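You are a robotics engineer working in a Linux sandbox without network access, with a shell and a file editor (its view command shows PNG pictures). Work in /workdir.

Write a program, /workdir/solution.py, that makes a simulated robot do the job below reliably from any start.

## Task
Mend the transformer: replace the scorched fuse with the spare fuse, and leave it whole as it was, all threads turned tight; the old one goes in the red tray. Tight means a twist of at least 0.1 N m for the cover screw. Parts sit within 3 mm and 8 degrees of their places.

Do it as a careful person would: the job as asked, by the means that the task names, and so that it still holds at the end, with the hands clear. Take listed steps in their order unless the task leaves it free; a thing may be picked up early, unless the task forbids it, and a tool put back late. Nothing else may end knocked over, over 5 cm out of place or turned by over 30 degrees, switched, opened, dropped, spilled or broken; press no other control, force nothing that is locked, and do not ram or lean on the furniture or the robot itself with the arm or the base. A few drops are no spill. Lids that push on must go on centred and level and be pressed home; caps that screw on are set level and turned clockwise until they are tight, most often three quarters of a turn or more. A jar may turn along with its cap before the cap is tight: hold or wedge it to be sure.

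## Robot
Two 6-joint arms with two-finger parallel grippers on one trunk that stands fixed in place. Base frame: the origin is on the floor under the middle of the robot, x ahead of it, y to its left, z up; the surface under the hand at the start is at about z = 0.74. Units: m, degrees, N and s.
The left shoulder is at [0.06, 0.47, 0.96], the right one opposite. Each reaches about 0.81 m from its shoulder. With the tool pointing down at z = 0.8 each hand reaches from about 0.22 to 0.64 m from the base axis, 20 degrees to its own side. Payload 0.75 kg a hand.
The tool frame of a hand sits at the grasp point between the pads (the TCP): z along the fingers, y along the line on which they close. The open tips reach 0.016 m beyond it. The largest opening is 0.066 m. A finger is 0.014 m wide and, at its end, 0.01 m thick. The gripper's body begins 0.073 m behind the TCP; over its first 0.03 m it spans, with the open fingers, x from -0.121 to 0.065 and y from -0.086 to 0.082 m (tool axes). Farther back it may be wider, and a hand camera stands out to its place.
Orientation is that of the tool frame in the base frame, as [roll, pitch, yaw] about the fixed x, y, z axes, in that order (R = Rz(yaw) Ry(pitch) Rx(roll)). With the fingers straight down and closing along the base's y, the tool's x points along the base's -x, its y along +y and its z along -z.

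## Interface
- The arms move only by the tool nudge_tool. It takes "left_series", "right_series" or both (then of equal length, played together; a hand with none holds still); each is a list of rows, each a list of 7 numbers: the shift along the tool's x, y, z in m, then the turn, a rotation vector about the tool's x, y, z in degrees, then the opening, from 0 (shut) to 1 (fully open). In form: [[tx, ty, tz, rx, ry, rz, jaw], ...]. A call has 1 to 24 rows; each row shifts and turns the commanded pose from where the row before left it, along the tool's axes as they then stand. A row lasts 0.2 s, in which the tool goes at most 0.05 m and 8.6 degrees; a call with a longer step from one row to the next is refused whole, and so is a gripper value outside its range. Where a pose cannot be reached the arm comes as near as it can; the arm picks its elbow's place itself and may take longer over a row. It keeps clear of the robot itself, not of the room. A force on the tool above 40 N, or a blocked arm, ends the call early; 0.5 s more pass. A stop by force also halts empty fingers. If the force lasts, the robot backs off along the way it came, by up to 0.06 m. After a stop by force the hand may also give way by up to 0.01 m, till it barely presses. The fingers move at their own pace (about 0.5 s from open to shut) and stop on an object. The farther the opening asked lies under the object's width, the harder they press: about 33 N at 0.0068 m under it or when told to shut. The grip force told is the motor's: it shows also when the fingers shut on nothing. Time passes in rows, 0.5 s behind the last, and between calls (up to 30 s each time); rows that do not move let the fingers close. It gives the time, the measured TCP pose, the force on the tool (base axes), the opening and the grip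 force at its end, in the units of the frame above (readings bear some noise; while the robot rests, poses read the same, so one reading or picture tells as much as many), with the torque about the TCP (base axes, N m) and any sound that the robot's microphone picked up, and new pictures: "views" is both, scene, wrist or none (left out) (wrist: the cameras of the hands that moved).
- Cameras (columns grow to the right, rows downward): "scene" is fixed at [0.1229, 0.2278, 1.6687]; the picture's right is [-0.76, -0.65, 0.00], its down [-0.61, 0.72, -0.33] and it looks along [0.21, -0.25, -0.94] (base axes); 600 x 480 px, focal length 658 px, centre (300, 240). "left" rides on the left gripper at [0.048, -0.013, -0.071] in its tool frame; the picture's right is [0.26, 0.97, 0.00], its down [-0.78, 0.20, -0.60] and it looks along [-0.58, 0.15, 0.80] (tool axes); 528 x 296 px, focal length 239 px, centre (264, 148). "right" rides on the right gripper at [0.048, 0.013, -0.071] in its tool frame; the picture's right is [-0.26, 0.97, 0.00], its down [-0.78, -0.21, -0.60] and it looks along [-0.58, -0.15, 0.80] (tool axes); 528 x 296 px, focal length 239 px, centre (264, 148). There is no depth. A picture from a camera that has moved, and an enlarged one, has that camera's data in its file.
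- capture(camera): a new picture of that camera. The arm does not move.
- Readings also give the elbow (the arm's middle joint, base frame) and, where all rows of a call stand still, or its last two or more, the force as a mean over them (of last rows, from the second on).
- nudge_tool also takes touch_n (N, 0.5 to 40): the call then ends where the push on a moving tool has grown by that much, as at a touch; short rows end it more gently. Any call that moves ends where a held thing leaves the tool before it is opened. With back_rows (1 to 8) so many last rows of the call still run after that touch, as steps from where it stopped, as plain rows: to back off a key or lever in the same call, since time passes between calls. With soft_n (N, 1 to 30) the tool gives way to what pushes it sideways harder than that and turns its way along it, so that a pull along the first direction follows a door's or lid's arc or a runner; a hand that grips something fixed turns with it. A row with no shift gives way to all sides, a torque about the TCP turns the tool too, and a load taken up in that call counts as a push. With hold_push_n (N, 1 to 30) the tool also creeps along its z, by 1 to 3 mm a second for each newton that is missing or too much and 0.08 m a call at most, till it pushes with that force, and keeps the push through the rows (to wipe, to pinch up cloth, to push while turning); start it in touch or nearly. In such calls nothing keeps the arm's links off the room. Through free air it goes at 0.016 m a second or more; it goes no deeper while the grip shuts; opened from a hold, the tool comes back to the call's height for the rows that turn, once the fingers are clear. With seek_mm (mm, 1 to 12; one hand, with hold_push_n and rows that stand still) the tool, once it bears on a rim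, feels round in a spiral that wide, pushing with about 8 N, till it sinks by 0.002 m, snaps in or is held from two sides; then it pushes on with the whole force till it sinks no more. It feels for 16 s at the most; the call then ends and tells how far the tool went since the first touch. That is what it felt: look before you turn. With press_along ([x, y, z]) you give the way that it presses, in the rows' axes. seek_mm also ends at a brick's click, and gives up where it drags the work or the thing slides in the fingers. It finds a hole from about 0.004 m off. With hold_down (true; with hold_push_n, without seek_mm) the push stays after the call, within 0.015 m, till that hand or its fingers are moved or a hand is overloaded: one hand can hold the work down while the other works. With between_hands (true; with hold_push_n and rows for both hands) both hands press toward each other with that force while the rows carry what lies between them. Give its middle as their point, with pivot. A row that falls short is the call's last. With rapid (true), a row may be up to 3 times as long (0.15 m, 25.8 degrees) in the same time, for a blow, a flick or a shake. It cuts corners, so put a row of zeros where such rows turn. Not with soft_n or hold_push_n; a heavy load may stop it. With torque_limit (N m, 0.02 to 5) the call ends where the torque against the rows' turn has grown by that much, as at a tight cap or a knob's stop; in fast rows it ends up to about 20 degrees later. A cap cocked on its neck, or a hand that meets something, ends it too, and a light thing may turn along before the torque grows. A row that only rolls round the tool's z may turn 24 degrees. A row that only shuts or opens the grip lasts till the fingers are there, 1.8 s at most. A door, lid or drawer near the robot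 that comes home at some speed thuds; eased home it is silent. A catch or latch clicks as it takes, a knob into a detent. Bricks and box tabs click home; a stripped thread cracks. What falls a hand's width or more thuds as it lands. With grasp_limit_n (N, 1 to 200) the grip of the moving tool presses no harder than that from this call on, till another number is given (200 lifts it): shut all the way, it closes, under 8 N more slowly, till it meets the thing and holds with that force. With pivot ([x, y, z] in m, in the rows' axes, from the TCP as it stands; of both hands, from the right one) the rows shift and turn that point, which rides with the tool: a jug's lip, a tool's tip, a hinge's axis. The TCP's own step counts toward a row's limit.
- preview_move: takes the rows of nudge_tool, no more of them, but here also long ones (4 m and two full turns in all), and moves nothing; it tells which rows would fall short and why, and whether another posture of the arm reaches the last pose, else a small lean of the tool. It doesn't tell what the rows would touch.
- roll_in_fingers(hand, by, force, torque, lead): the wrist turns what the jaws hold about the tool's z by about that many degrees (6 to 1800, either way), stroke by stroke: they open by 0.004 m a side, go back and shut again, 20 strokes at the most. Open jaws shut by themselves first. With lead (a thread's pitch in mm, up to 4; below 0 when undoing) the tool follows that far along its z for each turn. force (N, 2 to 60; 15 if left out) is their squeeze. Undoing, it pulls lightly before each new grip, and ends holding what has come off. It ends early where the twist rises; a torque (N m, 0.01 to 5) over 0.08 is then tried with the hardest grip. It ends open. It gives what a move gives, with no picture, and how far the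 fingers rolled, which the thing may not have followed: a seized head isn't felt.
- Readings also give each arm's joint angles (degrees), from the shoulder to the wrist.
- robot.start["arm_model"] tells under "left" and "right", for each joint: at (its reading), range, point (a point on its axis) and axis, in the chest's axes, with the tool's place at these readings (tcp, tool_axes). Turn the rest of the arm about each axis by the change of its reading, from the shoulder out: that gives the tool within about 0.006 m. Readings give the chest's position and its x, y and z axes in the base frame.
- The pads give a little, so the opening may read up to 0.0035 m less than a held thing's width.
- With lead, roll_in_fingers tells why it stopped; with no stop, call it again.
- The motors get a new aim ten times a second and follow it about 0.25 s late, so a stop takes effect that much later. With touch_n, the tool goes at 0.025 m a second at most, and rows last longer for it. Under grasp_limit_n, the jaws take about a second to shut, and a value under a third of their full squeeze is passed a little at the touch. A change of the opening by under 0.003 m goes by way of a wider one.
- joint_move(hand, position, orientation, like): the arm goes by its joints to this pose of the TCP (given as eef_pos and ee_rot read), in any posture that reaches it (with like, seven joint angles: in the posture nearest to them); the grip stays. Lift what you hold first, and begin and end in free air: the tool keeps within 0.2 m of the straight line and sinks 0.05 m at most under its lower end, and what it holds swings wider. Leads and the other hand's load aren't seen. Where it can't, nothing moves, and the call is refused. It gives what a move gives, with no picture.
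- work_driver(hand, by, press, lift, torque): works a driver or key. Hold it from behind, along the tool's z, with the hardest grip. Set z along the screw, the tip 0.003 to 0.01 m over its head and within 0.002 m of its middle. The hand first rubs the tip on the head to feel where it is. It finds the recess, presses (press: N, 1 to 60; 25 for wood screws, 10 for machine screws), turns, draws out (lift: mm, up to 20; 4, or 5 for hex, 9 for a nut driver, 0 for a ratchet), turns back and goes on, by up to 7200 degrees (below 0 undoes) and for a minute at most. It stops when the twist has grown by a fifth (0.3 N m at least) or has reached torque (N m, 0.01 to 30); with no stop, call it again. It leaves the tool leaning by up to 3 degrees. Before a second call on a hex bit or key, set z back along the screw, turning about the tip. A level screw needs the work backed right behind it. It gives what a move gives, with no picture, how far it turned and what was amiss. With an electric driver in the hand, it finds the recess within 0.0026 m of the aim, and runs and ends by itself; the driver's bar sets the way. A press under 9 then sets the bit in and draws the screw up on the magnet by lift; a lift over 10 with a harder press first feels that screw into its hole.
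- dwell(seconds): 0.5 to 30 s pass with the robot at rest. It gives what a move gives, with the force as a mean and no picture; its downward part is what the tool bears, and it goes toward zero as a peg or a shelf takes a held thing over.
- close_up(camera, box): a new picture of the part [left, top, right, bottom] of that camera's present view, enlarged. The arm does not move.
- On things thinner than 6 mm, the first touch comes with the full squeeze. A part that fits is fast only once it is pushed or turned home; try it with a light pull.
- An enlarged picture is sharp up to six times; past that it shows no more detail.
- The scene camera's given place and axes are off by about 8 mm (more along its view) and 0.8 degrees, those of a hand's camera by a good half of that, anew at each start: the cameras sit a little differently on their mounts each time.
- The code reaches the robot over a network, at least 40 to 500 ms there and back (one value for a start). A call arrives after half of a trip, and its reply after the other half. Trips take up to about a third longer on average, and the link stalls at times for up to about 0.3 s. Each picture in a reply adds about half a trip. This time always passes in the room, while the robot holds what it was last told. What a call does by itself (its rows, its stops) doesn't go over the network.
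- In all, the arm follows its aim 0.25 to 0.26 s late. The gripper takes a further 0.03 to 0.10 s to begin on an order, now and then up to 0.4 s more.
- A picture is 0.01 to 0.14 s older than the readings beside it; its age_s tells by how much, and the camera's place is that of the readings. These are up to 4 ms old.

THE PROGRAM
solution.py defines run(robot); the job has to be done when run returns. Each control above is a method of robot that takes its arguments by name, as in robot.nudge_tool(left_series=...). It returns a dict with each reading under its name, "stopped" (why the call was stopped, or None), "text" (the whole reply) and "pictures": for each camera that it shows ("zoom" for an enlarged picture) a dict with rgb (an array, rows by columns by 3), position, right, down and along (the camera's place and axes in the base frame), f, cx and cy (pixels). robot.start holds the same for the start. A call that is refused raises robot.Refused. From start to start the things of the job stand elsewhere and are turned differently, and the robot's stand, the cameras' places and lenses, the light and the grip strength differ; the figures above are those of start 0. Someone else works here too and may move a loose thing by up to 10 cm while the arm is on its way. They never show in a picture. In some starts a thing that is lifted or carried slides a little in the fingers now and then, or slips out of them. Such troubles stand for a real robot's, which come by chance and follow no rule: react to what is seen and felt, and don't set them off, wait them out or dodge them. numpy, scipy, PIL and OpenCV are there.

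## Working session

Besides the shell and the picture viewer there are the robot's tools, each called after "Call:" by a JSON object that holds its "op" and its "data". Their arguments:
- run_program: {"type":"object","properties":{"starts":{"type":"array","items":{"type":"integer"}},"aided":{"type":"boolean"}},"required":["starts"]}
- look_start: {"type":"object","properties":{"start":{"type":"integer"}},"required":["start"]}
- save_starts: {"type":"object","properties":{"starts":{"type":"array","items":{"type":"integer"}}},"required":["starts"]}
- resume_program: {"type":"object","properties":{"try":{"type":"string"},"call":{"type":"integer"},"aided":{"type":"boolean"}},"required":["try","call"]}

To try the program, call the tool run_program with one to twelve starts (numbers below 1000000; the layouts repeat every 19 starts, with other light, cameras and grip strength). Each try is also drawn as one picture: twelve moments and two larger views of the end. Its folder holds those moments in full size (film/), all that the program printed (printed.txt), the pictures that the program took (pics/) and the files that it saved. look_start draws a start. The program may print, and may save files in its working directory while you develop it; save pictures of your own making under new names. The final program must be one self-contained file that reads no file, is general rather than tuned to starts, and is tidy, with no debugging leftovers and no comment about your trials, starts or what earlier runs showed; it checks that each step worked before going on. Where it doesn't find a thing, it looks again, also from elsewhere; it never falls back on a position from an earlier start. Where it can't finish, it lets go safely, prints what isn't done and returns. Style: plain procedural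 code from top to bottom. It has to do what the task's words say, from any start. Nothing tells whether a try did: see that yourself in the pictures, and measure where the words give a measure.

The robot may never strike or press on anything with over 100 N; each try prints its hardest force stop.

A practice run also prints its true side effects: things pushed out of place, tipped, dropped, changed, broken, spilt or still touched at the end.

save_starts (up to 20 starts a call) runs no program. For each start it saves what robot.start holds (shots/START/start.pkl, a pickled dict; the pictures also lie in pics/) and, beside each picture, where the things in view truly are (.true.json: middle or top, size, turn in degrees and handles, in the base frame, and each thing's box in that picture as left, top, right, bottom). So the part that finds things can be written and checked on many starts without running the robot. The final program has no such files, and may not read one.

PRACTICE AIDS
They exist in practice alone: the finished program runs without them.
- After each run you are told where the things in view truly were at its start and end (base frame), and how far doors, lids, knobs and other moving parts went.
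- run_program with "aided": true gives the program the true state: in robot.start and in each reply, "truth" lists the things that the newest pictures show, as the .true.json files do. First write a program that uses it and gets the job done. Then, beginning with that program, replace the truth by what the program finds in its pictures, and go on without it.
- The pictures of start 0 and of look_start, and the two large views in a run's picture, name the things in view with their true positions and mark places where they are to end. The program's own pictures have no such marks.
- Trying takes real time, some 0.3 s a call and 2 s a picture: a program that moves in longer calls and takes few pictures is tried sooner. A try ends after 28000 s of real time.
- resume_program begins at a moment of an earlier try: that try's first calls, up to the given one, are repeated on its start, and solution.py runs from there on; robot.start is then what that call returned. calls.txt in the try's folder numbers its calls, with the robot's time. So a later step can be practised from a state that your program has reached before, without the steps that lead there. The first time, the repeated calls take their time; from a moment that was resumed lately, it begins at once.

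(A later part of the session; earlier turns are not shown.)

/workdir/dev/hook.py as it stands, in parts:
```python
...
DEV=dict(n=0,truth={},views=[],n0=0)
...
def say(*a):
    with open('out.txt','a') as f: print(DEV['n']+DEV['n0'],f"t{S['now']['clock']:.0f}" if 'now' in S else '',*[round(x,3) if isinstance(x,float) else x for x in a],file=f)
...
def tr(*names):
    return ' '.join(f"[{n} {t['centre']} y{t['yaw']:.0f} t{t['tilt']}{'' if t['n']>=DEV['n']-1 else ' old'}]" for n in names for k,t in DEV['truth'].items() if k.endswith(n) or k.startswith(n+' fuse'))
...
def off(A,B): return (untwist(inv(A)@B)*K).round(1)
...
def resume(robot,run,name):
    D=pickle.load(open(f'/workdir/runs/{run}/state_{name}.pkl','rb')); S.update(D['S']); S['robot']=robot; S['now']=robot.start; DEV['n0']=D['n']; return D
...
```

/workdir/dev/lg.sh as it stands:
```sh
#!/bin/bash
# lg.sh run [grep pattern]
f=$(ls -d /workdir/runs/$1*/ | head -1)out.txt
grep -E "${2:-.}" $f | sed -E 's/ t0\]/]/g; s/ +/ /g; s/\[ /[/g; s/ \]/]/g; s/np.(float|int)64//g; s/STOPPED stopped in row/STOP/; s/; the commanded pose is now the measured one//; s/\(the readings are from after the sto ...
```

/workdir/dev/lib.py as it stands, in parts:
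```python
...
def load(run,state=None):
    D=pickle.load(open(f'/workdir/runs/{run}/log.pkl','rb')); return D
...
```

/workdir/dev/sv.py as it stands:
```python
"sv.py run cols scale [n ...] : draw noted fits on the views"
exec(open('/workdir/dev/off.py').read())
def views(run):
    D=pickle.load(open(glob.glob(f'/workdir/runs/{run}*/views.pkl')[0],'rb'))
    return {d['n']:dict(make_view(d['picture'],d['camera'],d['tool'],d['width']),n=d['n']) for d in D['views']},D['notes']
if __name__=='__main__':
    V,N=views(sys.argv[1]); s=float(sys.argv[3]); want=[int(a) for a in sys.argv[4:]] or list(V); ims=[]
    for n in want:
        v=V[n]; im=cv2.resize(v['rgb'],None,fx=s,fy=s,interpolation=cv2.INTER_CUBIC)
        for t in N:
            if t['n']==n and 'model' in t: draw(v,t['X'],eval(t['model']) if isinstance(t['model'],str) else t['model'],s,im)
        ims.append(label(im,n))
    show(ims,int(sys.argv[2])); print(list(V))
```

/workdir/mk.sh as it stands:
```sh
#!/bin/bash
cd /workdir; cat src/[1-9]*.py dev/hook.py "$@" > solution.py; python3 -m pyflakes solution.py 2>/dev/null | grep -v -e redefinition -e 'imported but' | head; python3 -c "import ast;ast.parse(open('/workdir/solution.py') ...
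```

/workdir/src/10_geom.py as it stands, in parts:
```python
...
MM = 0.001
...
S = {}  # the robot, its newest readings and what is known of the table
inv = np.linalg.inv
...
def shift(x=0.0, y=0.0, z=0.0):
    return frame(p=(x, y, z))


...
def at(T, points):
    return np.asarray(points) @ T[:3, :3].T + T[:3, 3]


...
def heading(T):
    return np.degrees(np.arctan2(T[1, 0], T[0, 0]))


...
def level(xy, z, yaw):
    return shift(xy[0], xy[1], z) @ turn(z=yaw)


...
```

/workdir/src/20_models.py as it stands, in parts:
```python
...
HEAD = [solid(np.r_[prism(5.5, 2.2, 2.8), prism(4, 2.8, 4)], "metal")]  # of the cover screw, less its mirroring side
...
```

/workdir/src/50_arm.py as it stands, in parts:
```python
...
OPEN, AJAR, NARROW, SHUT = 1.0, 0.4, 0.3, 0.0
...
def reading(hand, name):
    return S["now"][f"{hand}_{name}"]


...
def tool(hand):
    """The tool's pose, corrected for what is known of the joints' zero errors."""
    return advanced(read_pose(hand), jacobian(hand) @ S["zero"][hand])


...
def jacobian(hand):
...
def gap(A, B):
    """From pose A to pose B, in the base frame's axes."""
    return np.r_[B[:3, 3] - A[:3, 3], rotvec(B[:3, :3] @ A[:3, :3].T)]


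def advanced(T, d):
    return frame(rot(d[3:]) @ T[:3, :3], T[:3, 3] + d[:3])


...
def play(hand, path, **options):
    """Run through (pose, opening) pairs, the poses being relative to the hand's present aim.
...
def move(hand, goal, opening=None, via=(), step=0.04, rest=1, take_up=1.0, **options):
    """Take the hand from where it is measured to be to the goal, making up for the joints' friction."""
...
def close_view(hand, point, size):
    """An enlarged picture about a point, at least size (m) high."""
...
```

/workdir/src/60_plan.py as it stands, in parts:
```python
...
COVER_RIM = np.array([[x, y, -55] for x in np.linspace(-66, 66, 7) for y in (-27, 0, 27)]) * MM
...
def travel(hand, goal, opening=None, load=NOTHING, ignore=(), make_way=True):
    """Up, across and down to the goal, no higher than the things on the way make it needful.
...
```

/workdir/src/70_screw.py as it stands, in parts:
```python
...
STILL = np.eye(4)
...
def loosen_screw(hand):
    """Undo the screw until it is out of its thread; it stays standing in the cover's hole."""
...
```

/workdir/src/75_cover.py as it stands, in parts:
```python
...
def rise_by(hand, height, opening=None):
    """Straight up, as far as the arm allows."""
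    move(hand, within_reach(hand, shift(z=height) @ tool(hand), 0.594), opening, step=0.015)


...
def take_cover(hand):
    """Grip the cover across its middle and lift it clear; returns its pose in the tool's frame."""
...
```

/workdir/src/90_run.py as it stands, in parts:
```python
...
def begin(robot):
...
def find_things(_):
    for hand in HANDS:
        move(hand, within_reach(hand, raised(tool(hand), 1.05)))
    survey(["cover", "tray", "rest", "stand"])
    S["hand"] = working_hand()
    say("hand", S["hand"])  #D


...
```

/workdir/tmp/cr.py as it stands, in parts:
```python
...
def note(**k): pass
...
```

View /workdir/tmp/v.png

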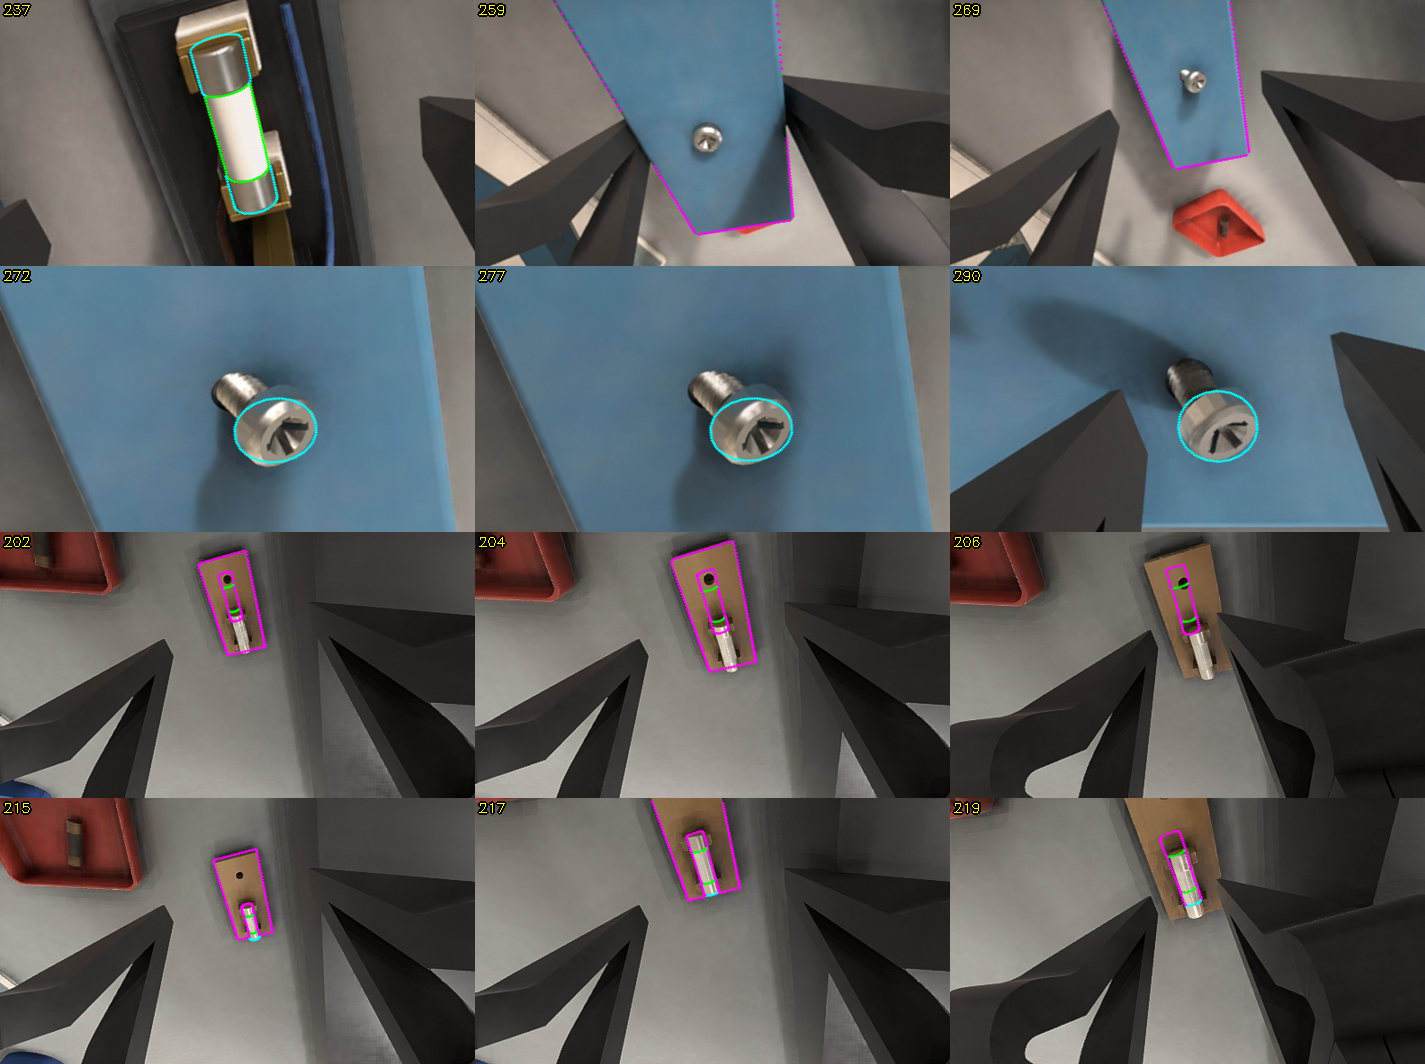

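```bash
cd /workdir; cat > tmp/t3.py <<'E'
import pickle,glob,numpy as np
np.set_printoptions(precision=2,suppress=True,linewidth=200)
N=pickle.load(open('runs/029_start4/views.pkl','rb'))['notes']
for t in N:
    if 'move' in t and (142<=t['n']<=145 or 260<=t['n']<=264 or 219<=t['n']<=222): print(t['n'],'want',t['move'][1],'extra',t['move'][2],'err',t['move'][3])
E
python3 tmp/t3.py
```

```text
142 want [ 0.03  1.6   1.43  0.14 -3.07  0.1 ] extra [0.   1.65 0.   0.   0.   0.22] err [ 0.18  2.11  0.79  0.27 -2.47  0.23]
143 want [-0.15  1.33  1.75 -0.13 -3.56 -0.11] extra [-0.07  0.    0.   -0.02  0.   -0.09] err [ 0.01  1.17  1.82 -0.06 -3.79 -0.02]
144 want [-0.17  0.81  0.16 -0.09 -0.64 -0.03] extra [0. 0. 0. 0. 0. 0.] err [-0.03  0.8   0.47 -0.01 -0.95 -0.15]
145 want [-0.13  0.78 -0.07 -0.09 -0.69  0.13] extra [ 0.    0.   -0.36  0.    0.    0.1 ] err [-0.26  0.91 -0.11 -0.02 -0.27  0.14]
219 want [ 0.13  2.17  0.09 -1.18 -2.35  1.67] extra [0.04 0.   0.   0.   0.   0.22] err [ 0.    2.36  0.15 -0.97 -2.45  1.88]
221 want [ 0.19  1.74  0.57 -0.04 -2.45 -0.38] extra [ 0.    0.    0.06  0.    0.   -0.22] err [ 0.13  1.63  0.67 -0.14 -2.69 -0.14]
260 want [ 0.06  0.59  1.28  0.53 -1.42 -0.34] extra [ 0.06  0.    0.    0.08  0.   -0.08] err [-0.    0.68  1.29  0.37 -1.58 -0.1 ]
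261 want [ 0.07  1.88  1.54  0.19 -3.36 -0.3 ] extra [0. 0. 0. 0. 0. 0.] err [ 0.06  1.78  1.39  0.02 -3.08  0.05]
262 want [ 0.01  2.11  1.23  0.19 -3.37 -0.39] extra [0. 0. 0. 0. 0. 0.] err [ 0.01  1.99  1.52  0.29 -3.75 -0.84]
263 want [-0.01  0.81 -0.04 -0.15 -0.56  0.55] extra [-0.01  0.   -0.22 -0.05  0.    0.22] err [ 0.03  0.77  0.09  0.14 -0.53  0.33]
264 want [-0.03  0.87  0.1  -0.28 -1.09  0.2 ] extra [-0.05  0.    0.35  0.    0.    0.  ] err [ 0.24  0.65  0.34 -0.2  -1.16  0.81]
```

```bash
cd /workdir; sed -n '240,244p' runs/029_start4/calls.txt | cut -c1-160; cat > dev/g1.py <<'E'
def fine(hand, goal, joints=(1,3,4,5), **kw):
    J=jacobian(hand); d=gap(tool(hand),goal); rows=[0,1,2,5]; joints=list(joints)
    if len(joints)==3: rows=[0,1,5]
    dq=np.linalg.solve(J[np.ix_(rows,joints)],d[rows])
    return move(hand, advanced(tool(hand),J[:,joints]@dq), **kw)
@spied
def run(robot):
    D=resume(robot,'029_start4','close_transformer'); hand=S['hand']
    held=take_cover(hand); X=S['place']['base']
    travel(hand, X @ shift(z=0.12) @ inv(held), load=at(held, COVER_RIM), ignore=["cover"])
    move(hand, X @ shift(z=0.1) @ inv(held))
    rng=np.random.default_rng(1)
    for mode in ('wrist','wrist_slow','full'):
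        E=[]
        for k in range(10):
            g=shift(*rng.uniform(-2,2,2)*MM,0.1)@X@inv(held); g[2,3]=tool(hand)[2,3]
            q0=np.array(reading(hand,'joint angles')); w=gap(tool(hand),g)[:3]*1e3
            if mode=='full': move(hand,g,take_up=0.7)
            elif mode=='wrist': fine(hand,g,(3,4,5))
            else: fine(hand,g,(3,4,5),step=0.0007)
            E.append(-gap(tool(hand),g)[:3]*1e3)
            say(mode,w,E[-1],np.delete(np.array(reading(hand,'joint angles'))-q0,2))
        say('rms',mode,np.sqrt(np.mean(np.square(E),0)))
E
./mk.sh dev/g1.py
```

```text
240 345.3 s nudge_tool
241 345.4 s capture
242 345.7 s capture
243 347.6 s nudge_tool
244 347.7 s capture
```

Call:
{"op": "resume_program", "data": {"try": "029_start4", "call": 242, "aided": true}}

```text
start 4: the program ran to its end; ended at 422 s after 59 calls; force stops 1, the hardest at 52 N; side effects: trafo cover is still touched; picture: runs/030_start4/film.png
truly, at the start (base frame, m): transformer base middle [0.333, -0.075, 0.768], turned -119.0 degrees; blue transformer cover middle [0.34, -0.063, 0.772], turned -119.0 degrees; spare fuse middle [0.277, 0.166, 0.764], turned -92.0 degrees; cover screw middle [0.34, -0.063, 0.796], turned -119.0 degrees; red tray top [0.44, 0.13, 0.744], turned -90.0 degrees; wooden fuse rest middle [0.277, 0.148, 0.751], turned -92.0 degrees; orange screwdriver middle [0.452, -0.318, 0.85], turned -123.0 degrees; red tray middle [0.44, 0.13, 0.752], turned -90.0 degrees; wooden tool stand middle [0.455, -0.314, 0.773], turned -117.0 degrees
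truly, at the end (base frame, m): transformer base middle [0.332, -0.079, 0.768], turned -118.0 degrees; blue transformer cover middle [0.345, -0.073, 0.87], turned -112.0 degrees; spare fuse middle [0.286, 0.045, 0.745], turned -33.0 degrees; cover screw middle [0.436, -0.113, 0.748], turned 10.0 degrees; scorched fuse middle [0.321, -0.099, 0.772], turned -118.0 degrees; red tray top [0.44, 0.13, 0.744], turned -90.0 degrees; red tray middle [0.44, 0.13, 0.752], turned -90.0 degrees; wooden fuse rest middle [0.277, 0.148, 0.751], turned -92.0 degrees; wooden tool stand middle [0.455, -0.314, 0.773], turned -117.0 degrees; transformer leaflet middle [0.71, -0.021, 0.873], turned -105.0 degrees
```

```bash
cd /workdir; dev/lg.sh 030 'wrist|full|rms' 150
```

```text
272 t384 wrist [-.28 .39 .] [-.33 -.59 -2.88] [. .3 . .1 -.1 .1]
273 t385 wrist [-1.15 .58 .] [-.16 -.69 .03] [. .1 . .2 .3 -.1]
274 t386 wrist [.83 -1.42 .] [-1.62 -.19 -.84] [. .1 -.1 . .5 .]
275 t387 wrist [3.68 .14 .] [.76 -.43 .01] [. .1 -.2 -1. -.4 .2]
276 t388 wrist [-1.87 -1.09 .] [.97 .89 -.08] [. . . .1 .2 .1]
277 t389 wrist [-.15 1.15 .] [-.87 -.15 -.13] [. . . .5 . -.3]
278 t390 wrist [-.83 1.15 .] [.5 .76 .23] [. . . .4 -.4 -.2]
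279 t391 wrist [-.6 -2.1 .] [-.19 .69 -.54] [. . .1 . .4 .3]
280 t392 wrist [-.49 -.89 .] [-.48 -2.82 -1.08] [. . .2 -.4 .6 -.3]
281 t394 wrist [.76 2.26 .] [.33 .15 .11] [. . -.1 .1 -.6 .5]
281 t394 rms wrist [.75 1.04 1.03]
282 t395 wrist_slow [1.86 -.08 .] [.84 .49 .28] [-.1 . . -.5 -.5 -.1]
283 t397 wrist_slow [-1.9 2.31 .] [-.15 -.3 .01] [. . . .9 -.2 -.3]
284 t399 wrist_slow [2.06 -.72 .] [-.64 .02 -.07] [. . . -.4 . -.1]
285 t400 wrist_slow [-1.05 -1.81 .] [1.06 .9 -.06] [. . . -.3 .2 .6]
286 t402 wrist_slow [-2.59 1.87 .] [-.37 -.57 .14] [. . . 1.1 .1 -.7]
287 t405 wrist_slow [1.79 -2.85 .] [-1.04 -.47 -.07] [. . . -.7 .7 .]
288 t407 wrist_slow [1.47 3.11 .] [.5 .72 .04] [. . . .1 -1.3 .7]
289 t408 wrist_slow [-.54 -.15 .] [-.05 -.45 -.17] [. . . . .3 -.8]
290 t410 wrist_slow [-2.24 -1.1 .] [.35 -.81 .28] [. . . .2 .8 .1]
291 t412 wrist_slow [1.33 -1.05 .] [-.31 .25 -.07] [. . . -.4 . .5]
291 t412 rms wrist_slow [.63 .56 .15]
292 t413 full [1.04 2.91 .] [.55 -.9 -.18] [. . . . -.7 -.2]
293 t414 full [-.74 -1.47 .] [-.26 -.12 -2.57] [. . .5 -.1 -.3 .1]
294 t415 full [1.25 1.12 .] [-.67 .89 -.07] [. . .1 .2 -.6 -.7]
295 t416 full [-.64 .08 .] [-.43 -2. .78] [. . -.2 -.1 .8 1.3]
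296 t417 full [-1.02 2.26 .] [1.36 1.74 1.94] [.3 .1 -.5 . -.1 -.6]
297 t418 full [.78 -1.87 .] [-1.3 .57 -1.78] [-.1 . .3 . -.1 -.4]
298 t419 full [-.67 -.51 .] [.46 .21 .1] [. . . .1 .1 .1]
299 t420 full [-.46 -3.09 .] [.4 -.49 -.03] [-.3 -.7 1.3 . -.9 .4]
300 t421 full [2.26 3.61 .] [.18 -1.53 2.54] [. .5 -1.4 -.2 1.1 -.1]
301 t422 full [-.1 -.03 .] [.19 .33 .28] [. . -.1 .1 . .]
301 t422 rms full [.71 1.08 1.44]
```

```bash
cd /workdir; cat > dev/g2.py <<'E'
def fine(hand, goal, joints=(1,3,4,5), **kw):
    J=jacobian(hand); d=gap(tool(hand),goal); rows=[0,1,2,5]; joints=list(joints)
    dq=np.linalg.solve(J[np.ix_(rows,joints)],d[rows])
    return move(hand, advanced(tool(hand),J[:,joints]@dq), **kw)
def sway(hand, X, pts):
    J=jacobian(hand); T=tool(hand); path=[]; rows=[0,1,5]; js=[3,4,5]
    for p in pts:
        d=np.r_[X[:2,:2]@p*MM,0]; path.append((inv(T)@advanced(T,J[:,js]@np.linalg.solve(J[np.ix_(rows,js)],d)),SHUT))
    play(hand,path)
def tilt(): return DEV['truth']['cover screw']['tilt']
@spied
def run(robot):
    begin(robot); find_things(None); hand=S['hand']; loosen_screw(hand)
    held=take_cover(hand); X=S['place']['base']
    rng=np.random.default_rng(int(S['now']['clock']*10))
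    for k in range(18):
        mode=('plain','sway','again')[k%3] 
        o=rng.uniform(-2.5,2.5,2)*MM if mode!='again' else np.zeros(2)
        Y=X@shift(*o)
        move(hand,Y@shift(z=0.024)@inv(held),step=0.01)
        move(hand,Y@shift(z=0.014)@inv(held),step=0.005)
        fine(hand,Y@shift(z=0.011)@inv(held),step=0.001)
        e=off(X,tool(hand)@held)[:3]
        if mode=='sway':
            fine(hand,Y@shift(z=0.005)@inv(held),step=0.002); z=off(X,tool(hand)@held)[2]
            sway(hand,X,np.array([(0,1.5),(0,3),(0,3),(0,1),(0,-1),(0,-3),(0,-3),(0,-1),(0,1),(1.5,0),(3,0),(3,0),(1,0),(-1,0),(-3,0),(-3,0),(-1,0),(1,0),(0,0)]))
        else: z=0
        fine(hand,Y@shift(z=0.001)@inv(held),step=0.002)
        play(hand,[(STILL,SHUT)]*4,hold_push_n=3)
        C=tool(hand)@held
        v=close_view(hand,at(C,[0,0,0.006]),0.036); note(model=HEAD,X=C@shift(z=0.006))
        say('cyc',mode,e,z,off(X,C)[:3],tr('screw','cover','base'))
        X=level(C[:2,3],X[2,3],heading(X))
    play(hand, [(STILL, 0.85), (STILL, OPEN)]); rise_by(hand,0.05)
E
./mk.sh dev/g2.py
```

```text
(no output)
```

Call:
{"op": "run_program", "data": {"starts": [4,2,19], "aided": true}}

```text
start 4: the program crashed; ended at 171 s after 161 calls; force stops 0; side effects: none; picture: runs/031_start4/film.png
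truly, at the start (base frame, m): transformer base middle [0.333, -0.075, 0.768], turned -119.0 degrees; blue transformer cover middle [0.34, -0.063, 0.772], turned -119.0 degrees; spare fuse middle [0.277, 0.166, 0.764], turned -92.0 degrees; cover screw middle [0.34, -0.063, 0.796], turned -119.0 degrees; red tray top [0.44, 0.13, 0.744], turned -90.0 degrees; wooden fuse rest middle [0.277, 0.148, 0.751], turned -92.0 degrees; orange screwdriver middle [0.452, -0.318, 0.85], turned -123.0 degrees; red tray middle [0.44, 0.13, 0.752], turned -90.0 degrees; wooden tool stand middle [0.455, -0.314, 0.773], turned -117.0 degrees
truly, at the end (base frame, m): transformer base middle [0.333, -0.076, 0.768], turned -119.0 degrees; blue transformer cover middle [0.339, -0.063, 0.772], turned -119.0 degrees; spare fuse middle [0.277, 0.166, 0.764], turned -92.0 degrees; cover screw middle [0.339, -0.063, 0.796], turned -119.0 degrees; red tray top [0.44, 0.13, 0.744], turned -90.0 degrees; wooden tool stand middle [0.455, -0.314, 0.773], turned -117.0 degrees; wooden fuse rest middle [0.277, 0.148, 0.751], turned -92.0 degrees; red tray middle [0.44, 0.13, 0.752], turned -90.0 degrees; transformer leaflet middle [0.71, -0.021, 0.873], turned -105.0 degrees
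Traceback (most recent call last):
  File "solution.py", line 1524, in g
    try: f(Spy(robot))
         ~^^^^^^^^^^^^
  File "solution.py", line 1539, in run
    begin(robot); find_things(None); hand=S['hand']; loosen_screw(hand)
                                                     ~~~~~~~~~~~~^^^^^^
  File "solution.py", line 1050, in loosen_screw
    raise Failed("the cover screw does not come loose")
<run_path>.Failed: the cover screw does not come loose

start 2: the program ran to its end; ended at 454 s after 253 calls; force stops 8, the hardest at 40 N; side effects: none; picture: runs/031_start2/film.png
truly, at the start (base frame, m): transformer base middle [0.3, -0.183, 0.768], turned -86.0 degrees; blue transformer cover middle [0.299, -0.169, 0.772], turned -86.0 degrees; spare fuse middle [0.225, 0.092, 0.764], turned -90.0 degrees; cover screw middle [0.299, -0.169, 0.796], turned -86.0 degrees; red tray top [0.357, -0.023, 0.744], turned -18.0 degrees; red tray middle [0.357, -0.023, 0.752], turned -18.0 degrees; orange screwdriver middle [0.432, -0.26, 0.85], turned -77.0 degrees; wooden fuse rest middle [0.225, 0.074, 0.751], turned -90.0 degrees; wooden tool stand middle [0.431, -0.255, 0.773], turned -71.0 degrees; transformer leaflet middle [0.662, -0.046, 0.873], turned -88.0 degrees
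truly, at the end (base frame, m): transformer base middle [0.301, -0.188, 0.768], turned -86.0 degrees; blue transformer cover middle [0.299, -0.145, 0.785], turned -83.0 degrees; spare fuse middle [0.225, 0.092, 0.764], turned -90.0 degrees; cover screw middle [0.298, -0.137, 0.808], turned 74.0 degrees; scorched fuse middle [0.303, -0.211, 0.772], turned -86.0 degrees; red tray top [0.357, -0.023, 0.744], turned -18.0 degrees; orange screwdriver middle [0.432, -0.26, 0.85], turned -77.0 degrees; red tray middle [0.357, -0.023, 0.752], turned -18.0 degrees; wooden tool stand middle [0.431, -0.255, 0.773], turned -71.0 degrees; wooden fuse rest middle [0.225, 0.074, 0.751], turned -90.0 degrees; transformer leaflet middle [0.662, -0.046, 0.873], turned -88.0 degrees; cream cord switch middle [0.42, 0.6, 0.748], turned -20.0 degrees

start 19: the program crashed; ended at 259 s after 244 calls; force stops 0; side effects: none; picture: runs/031_start19/film.png
truly, at the start (base frame, m): transformer base middle [0.259, -0.012, 0.768], turned -103.0 degrees; blue transformer cover middle [0.262, 0.002, 0.772], turned -103.0 degrees; spare fuse middle [0.212, 0.216, 0.764], turned -86.0 degrees; cover screw middle [0.262, 0.002, 0.796], turned -103.0 degrees; red tray top [0.369, -0.012, 0.744], turned 95.0 degrees; orange screwdriver middle [0.416, -0.214, 0.85], turned -70.0 degrees; wooden tool stand middle [0.414, -0.21, 0.773], turned -65.0 degrees; red tray middle [0.369, -0.012, 0.752], turned 95.0 degrees; wooden fuse rest middle [0.214, 0.198, 0.751], turned -86.0 degrees; transformer leaflet middle [0.616, 0.048, 0.873], turned -91.0 degrees
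truly, at the end (base frame, m): transformer base middle [0.259, -0.012, 0.768], turned -103.0 degrees; blue transformer cover middle [0.262, 0.003, 0.772], turned -103.0 degrees; spare fuse middle [0.212, 0.216, 0.764], turned -86.0 degrees; cover screw middle [0.262, 0.002, 0.797], turned 130.0 degrees; red tray top [0.369, -0.012, 0.744], turned 95.0 degrees; red tray middle [0.369, -0.012, 0.752], turned 95.0 degrees; wooden fuse rest middle [0.214, 0.198, 0.751], turned -86.0 degrees; orange screwdriver middle [0.416, -0.214, 0.85], turned -70.0 degrees; wooden tool stand middle [0.414, -0.21, 0.773], turned -65.0 degrees; transformer leaflet middle [0.616, 0.048, 0.873], turned -91.0 degrees
Traceback (most recent call last):
  File "solution.py", line 1524, in g
    try: f(Spy(robot))
         ~^^^^^^^^^^^^
  File "solution.py", line 1539, in run
    begin(robot); find_things(None); hand=S['hand']; loosen_screw(hand)
                                                     ~~~~~~~~~~~~^^^^^^
  File "solution.py", line 1050, in loosen_screw
    raise Failed("the cover screw does not come loose")
<run_path>.Failed: the cover screw does not come loose
```

```bash
cd /workdir; for r in 031_start4 031_start2 031_start19; do dev/lg.sh $r 'cyc' 250 | sed -E 's/ t[0-9]+ cyc//; s/\[screw \[[^,]*,[^,]*, ([^]]*)\] y-?[0-9]+ ?(t[0-9]+)?\].*/ z\1 \2/'; echo; done
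```

```text
137 plain [4.6 -12.6 26.2] 0 [6. -13.8 23.9]  z.827 t15
145 sway [3.2 -1.5 25.] 24.8 [5.1 -7.5 18.2]  z.825 t19
151 again [3.7 .7 26.1] 0 [6. .5 25.]  z.829 t13
157 plain [5.8 -. 21.7] 0 [4.7 1.4 21.2]  z.83 t11
165 sway [5.8 2.5 9.] 9.0 [6.6 3.1 7.5]  z.837 t2
171 again [1.2 -.9 14.7] 0 [-1.3 3.2 11.5]  z.841 t2
177 plain [1.2 -.8 11.3] 0 [1.6 -.7 6.3]  z.836 t1
185 sway [-2. 1.1 10.1] 6.6 [-.6 .8 6.6]  z.836 t1
191 again [-1.4 .6 10.1] 0 [.4 -.7 6.2]  z.836 t1
197 plain [-1.3 .8 11.6] 0 [-1.3 1.1 6.7]  z.836 t1
205 sway [-3.1 -.1 10.] 6.3 [-1.1 -1.9 6.6]  z.836 t1
211 again [-1.4 1.4 9.7] 0 [-.1 .4 6.2]  z.836 t1
217 plain [1.5 1.3 10.6] 0 [2.1 1.7 6.6]  z.836 t1
225 sway [.9 -.7 10.9] 6.8 [1.3 .2 6.8]  z.837 t1
231 again [. -.2 8.7] 0 [.1 -.5 6.4]  z.836 t1
237 plain [-.4 .8 9.7] 0 [-.1 .9 6.5]  z.836 t1
245 sway [-2.9 -1.2 10.9] 6.5 [-3. -.5 6.4]  z.836 t1
251 again [.2 -.5 11.2] 0 [.2 . 6.7]  z.837 t1
```

```bash
cd /workdir; dev/lg.sh 031_start4 'mount|land|stroke|lag|rise' 150 | head -16; echo; dev/lg.sh 031_start19 'mount|land|stroke|lag|rise' 150 | head -24; echo;  dev/lg.sh 031_start2 'cover|STOP' 190 | grep -v -e recog | head -9; python3 dev/sv.py 031_start4 3 0.9 | cut -c1-150
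```

```text
9 t12 mount left .987 [-5.3 3.9 -11.6 . -. -.1]
14 t20 mount right 1.0 [-. -1. 3.3 . -. .4]
20 t36 rise -.548 [screw [.34, -.063, .796] y-119] [cover [.34, -.063, .772] y-119]
20 t36 stroke range ((0.069), (-120), (120))
28 t46 land [.6 .8 -3.] F=[-3.7, -5.4, 8.1] Tz=-.04 w=26.0 
29 t47 land [.5 .9 -2.8] F=[3.0, 2.7, 12.0] Tz=0.0 w=26.0 
29 t47 stroke False .0 F=[3.0, 2.7, 12.0] Tz=0.0 w=26.0 [screw [.34, -.063, .796] y-119] [base [.333, -.075, .768] y-119]
32 t48 lag 3.0 rise .0
34 t51 land [1.2 1.2 -3.2] F=[-1.2, -.8, 7.9] Tz=0.04 w=26.0 
35 t52 land [1.1 1.3 -3.] F=[.1, 2.7, 13.7] Tz=0.05 w=26.0 
35 t52 stroke False .0 F=[.1, 2.7, 13.7] Tz=0.05 w=26.0 [screw [.34, -.063, .796] y-119] [base [.333, -.075, .768] y-119]
38 t54 lag 3.0 rise .0
40 t57 land [-. 2.2 -3.1] F=[1.5, 3.4, 12.4] Tz=0.08 w=25.9 
40 t57 stroke False .0 F=[1.5, 3.4, 12.4] Tz=0.08 w=25.9 [screw [.34, -.063, .796] y-119] [base [.333, -.075, .768] y-119]
43 t58 lag 3.0 rise .0
45 t61 land [.6 1.9 -3.] F=[-3.8, -7.2, 3.4] Tz=-.02 w=25.8 

9 t12 mount left 1.0 [-.1 .1 2.2 . . -.1]
14 t22 mount right 1.0 [-2.3 -.8 7.2 -. -.1 .2]
20 t40 rise 1.376 [screw [.262, .002, .796] y-103] [cover [.262, .002, .772] y-103]
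20 t40 stroke range ((0.069), (-120), (120))
28 t51 land [-.5 -1.3 .9] F=[-1.6, 2.9, 5.2] Tz=0.01 w=26.0 
30 t56 stroke True 239.8 F=[-3.5, 7.0, 12.7] Tz=0.0 w=9.4 [screw [.262, .002, .797] y130] [base [.259, -.011, .768] y-103]
33 t58 lag 20.8 rise 1.376
36 t62 land [1.9 -6.4 -7.5] F=[1.1, -2.2, -5.3] Tz=-.08 w=26.6 
37 t63 land [2. -6.2 -7.8] F=[-.8, -.9, -4.3] Tz=-.02 w=26.6 
38 t64 land [3.5 -6.7 -8.2] F=[-.2, .3, -4.9] Tz=-.01 w=26.6 
39 t65 land [3.4 -6.4 -8.5] F=[1.4, -3.9, -3.8] Tz=-.03 w=26.6 
39 t65 stroke False .0 F=[1.4, -3.9, -3.8] Tz=-.03 w=26.6 [screw [.262, .002, .797] y130] [base [.259, -.012, .768] y-103]
42 t67 lag .0 rise 1.376
45 t70 land [8.5 -5.4 -32.1] F=[4.2, -8.1, -3.9] Tz=-.01 w=26.6 
46 t71 land [9.4 -5.3 -32.5] F=[5.1, -9.8, -3.5] Tz=-.06 w=26.6 
47 t72 land [9.9 -5.6 -32.6] F=[3.0, -5.7, -3.6] Tz=-.03 w=26.6 
48 t73 land [11.6 -6. -33.2] F=[5.9, -11.7, -2.5] Tz=-.05 w=26.6 
48 t73 stroke False .0 F=[5.9, -11.7, -2.5] Tz=-.05 w=26.6 [screw [.262, .002, .797] y130] [base [.259, -.012, .768] y-103]
51 t75 lag .0 rise 1.376
54 t79 land [13.5 -4.5 -58.9] F=[3.6, -7.8, -1.6] Tz=-.06 w=26.6 
55 t80 land [15.5 -5.4 -59.1] F=[3.9, -8.0, -2.6] Tz=-.01 w=26.6 
56 t80 land [15.5 -5.4 -59.4] F=[5.3, -7.6, -1.8] Tz=-.02 w=26.6 
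57 t82 land [16.8 -5.5 -59.3] F=[3.6, -8.9, -1.4] Tz=-.07 w=26.6 
57 t82 stroke False .0 F=[3.6, -8.9, -1.4] Tz=-.07 w=26.6 [screw [.262, .002, .797] y130] [base [.259, -.012, .768] y-103]

20 t45 rise 1.284 [screw [.299, -.169, .796] y-86] [cover [.299, -.169, .772] y-86]
117 t210 rise 7.749 [screw [.299, -.173, .802] y71] [cover [.299, -.173, .772] y-86]
128 t223 cover in hand 1.0 [-.7 .5 .2 .4 -.3 -.2] F=[-.4, .0, 5.5] Tz=0.05 w=53.8 [cover [.298, -.173, .773] y-86]
128 t223 took cover [-. -.3 .3 .3 -.3 -.2]
131 t227 cover in hand 1.0 [-.1 . .1 .3 . .1] F=[-.4, .7, -7.7] Tz=0.04 w=53.8 [cover [.298, -.174, .839] y-85]
133 t232 STOP 6 (right hand): the force on the tool passed its limit at 40 N 
135 t240 STOP 12 (right hand): the force on the tool passed its limit at 40 N 
137 t241 cyc plain [4.6 -12.6 26.2] 0 [6. -13.8 23.9] [screw [.316, -.165, .827] y74 t15] [cover [.309, -.165, .805] y-84 t15] [base [.299, -.188, .768] y-86]
140 t247 STOP 9 (right hand): the force on the tool passed its limit at 40 N 
[5, 9, 14, 17, 19, 20, 22, 23, 25, 26, 31, 32, 37, 38, 42, 43, 49, 50, 57, 58, 62, 63, 69, 70, 76, 77, 83, 84, 91, 92, 97, 98, 103, 104, 111, 112, 117
```

```bash
cd /workdir; for r in 028_start4 029_start4 031_start4; do dev/lg.sh $r 'mount r|locate|land' 110 | sed -n '1,9p'; echo; done;  python3 dev/sv.py 031_start4 3 0.9 19 22 23 25 31 37 >/dev/null
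```

```text
14 t19 mount right 1.0 [-. -1. 3.3 . -. .4]
19 t35 locate .989 [-2.6 -2.3 .6 1.5 -2.2 -.3]
22 t40 locate .925 [.2 -.4 -.4 -.7 .9 -.2]
23 t40 locate .904 [-. -. -.1 -. .1 -.]
25 t41 locate .631 [.5 -.6 .1 . -.3 .1]
28 t44 land [.7 .6 -1.4] F=[1.1, 1.7, 8.3] Tz=0.0 w=26.0 
29 t45 land [.7 .6 -1.4] F=[4.3, 5.6, 8.2] Tz=-.05 w=26.0 
30 t46 land [.6 .5 -1.3] F=[2.6, 4.8, 11.5] Tz=-.04 w=26.0 
34 t55 locate .7 [-1.7 1.2 -.1 -.3 -.1 -.4]

14 t20 mount right 1.0 [-. -1. 3.3 . -. .4]
19 t36 locate 1.0 [-2. -2.1 1.2 1.6 -2.2 -.3]
22 t41 locate .918 [.5 -.6 -1.1 -.9 1.1 -.2]
23 t41 locate .925 [. . .1 .1 -. .]
25 t42 locate .779 [.1 -.6 .7 .7 -.4 .]
28 t45 land [1. 1.9 -1.1] F=[.9, 1.0, 4.9] Tz=-.07 w=26.0 
29 t46 land [.8 1.5 -1.] F=[-.5, 1.0, 2.7] Tz=-.01 w=25.8 
30 t47 land [-.3 -.8 -1.] F=[-5.0, -5.6, 3.4] Tz=0.02 w=26.4 
31 t48 land [-.2 -.7 -1.] F=[-1.7, -2.8, 5.9] Tz=0.07 w=26.2 

14 t20 mount right 1.0 [-. -1. 3.3 . -. .4]
19 t36 locate 1.0 [-1.5 -2. .9 1.6 -2.3 -.3]
22 t42 locate .898 [.1 -.8 -1.4 -1. 1.3 -.3]
23 t42 locate .857 [. -.1 -.2 -.1 . -.]
25 t43 locate .771 [.7 -1. -.7 -1.1 .1 -.3]
28 t46 land [.6 .8 -3.] F=[-3.7, -5.4, 8.1] Tz=-.04 w=26.0 
29 t47 land [.5 .9 -2.8] F=[3.0, 2.7, 12.0] Tz=0.0 w=26.0 
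31 t48 locate .784 [-1.5 -.2 -.3 -1.2 -.1 .]
34 t51 land [1.2 1.2 -3.2] F=[-1.2, -.8, 7.9] Tz=0.04 w=26.0 
```

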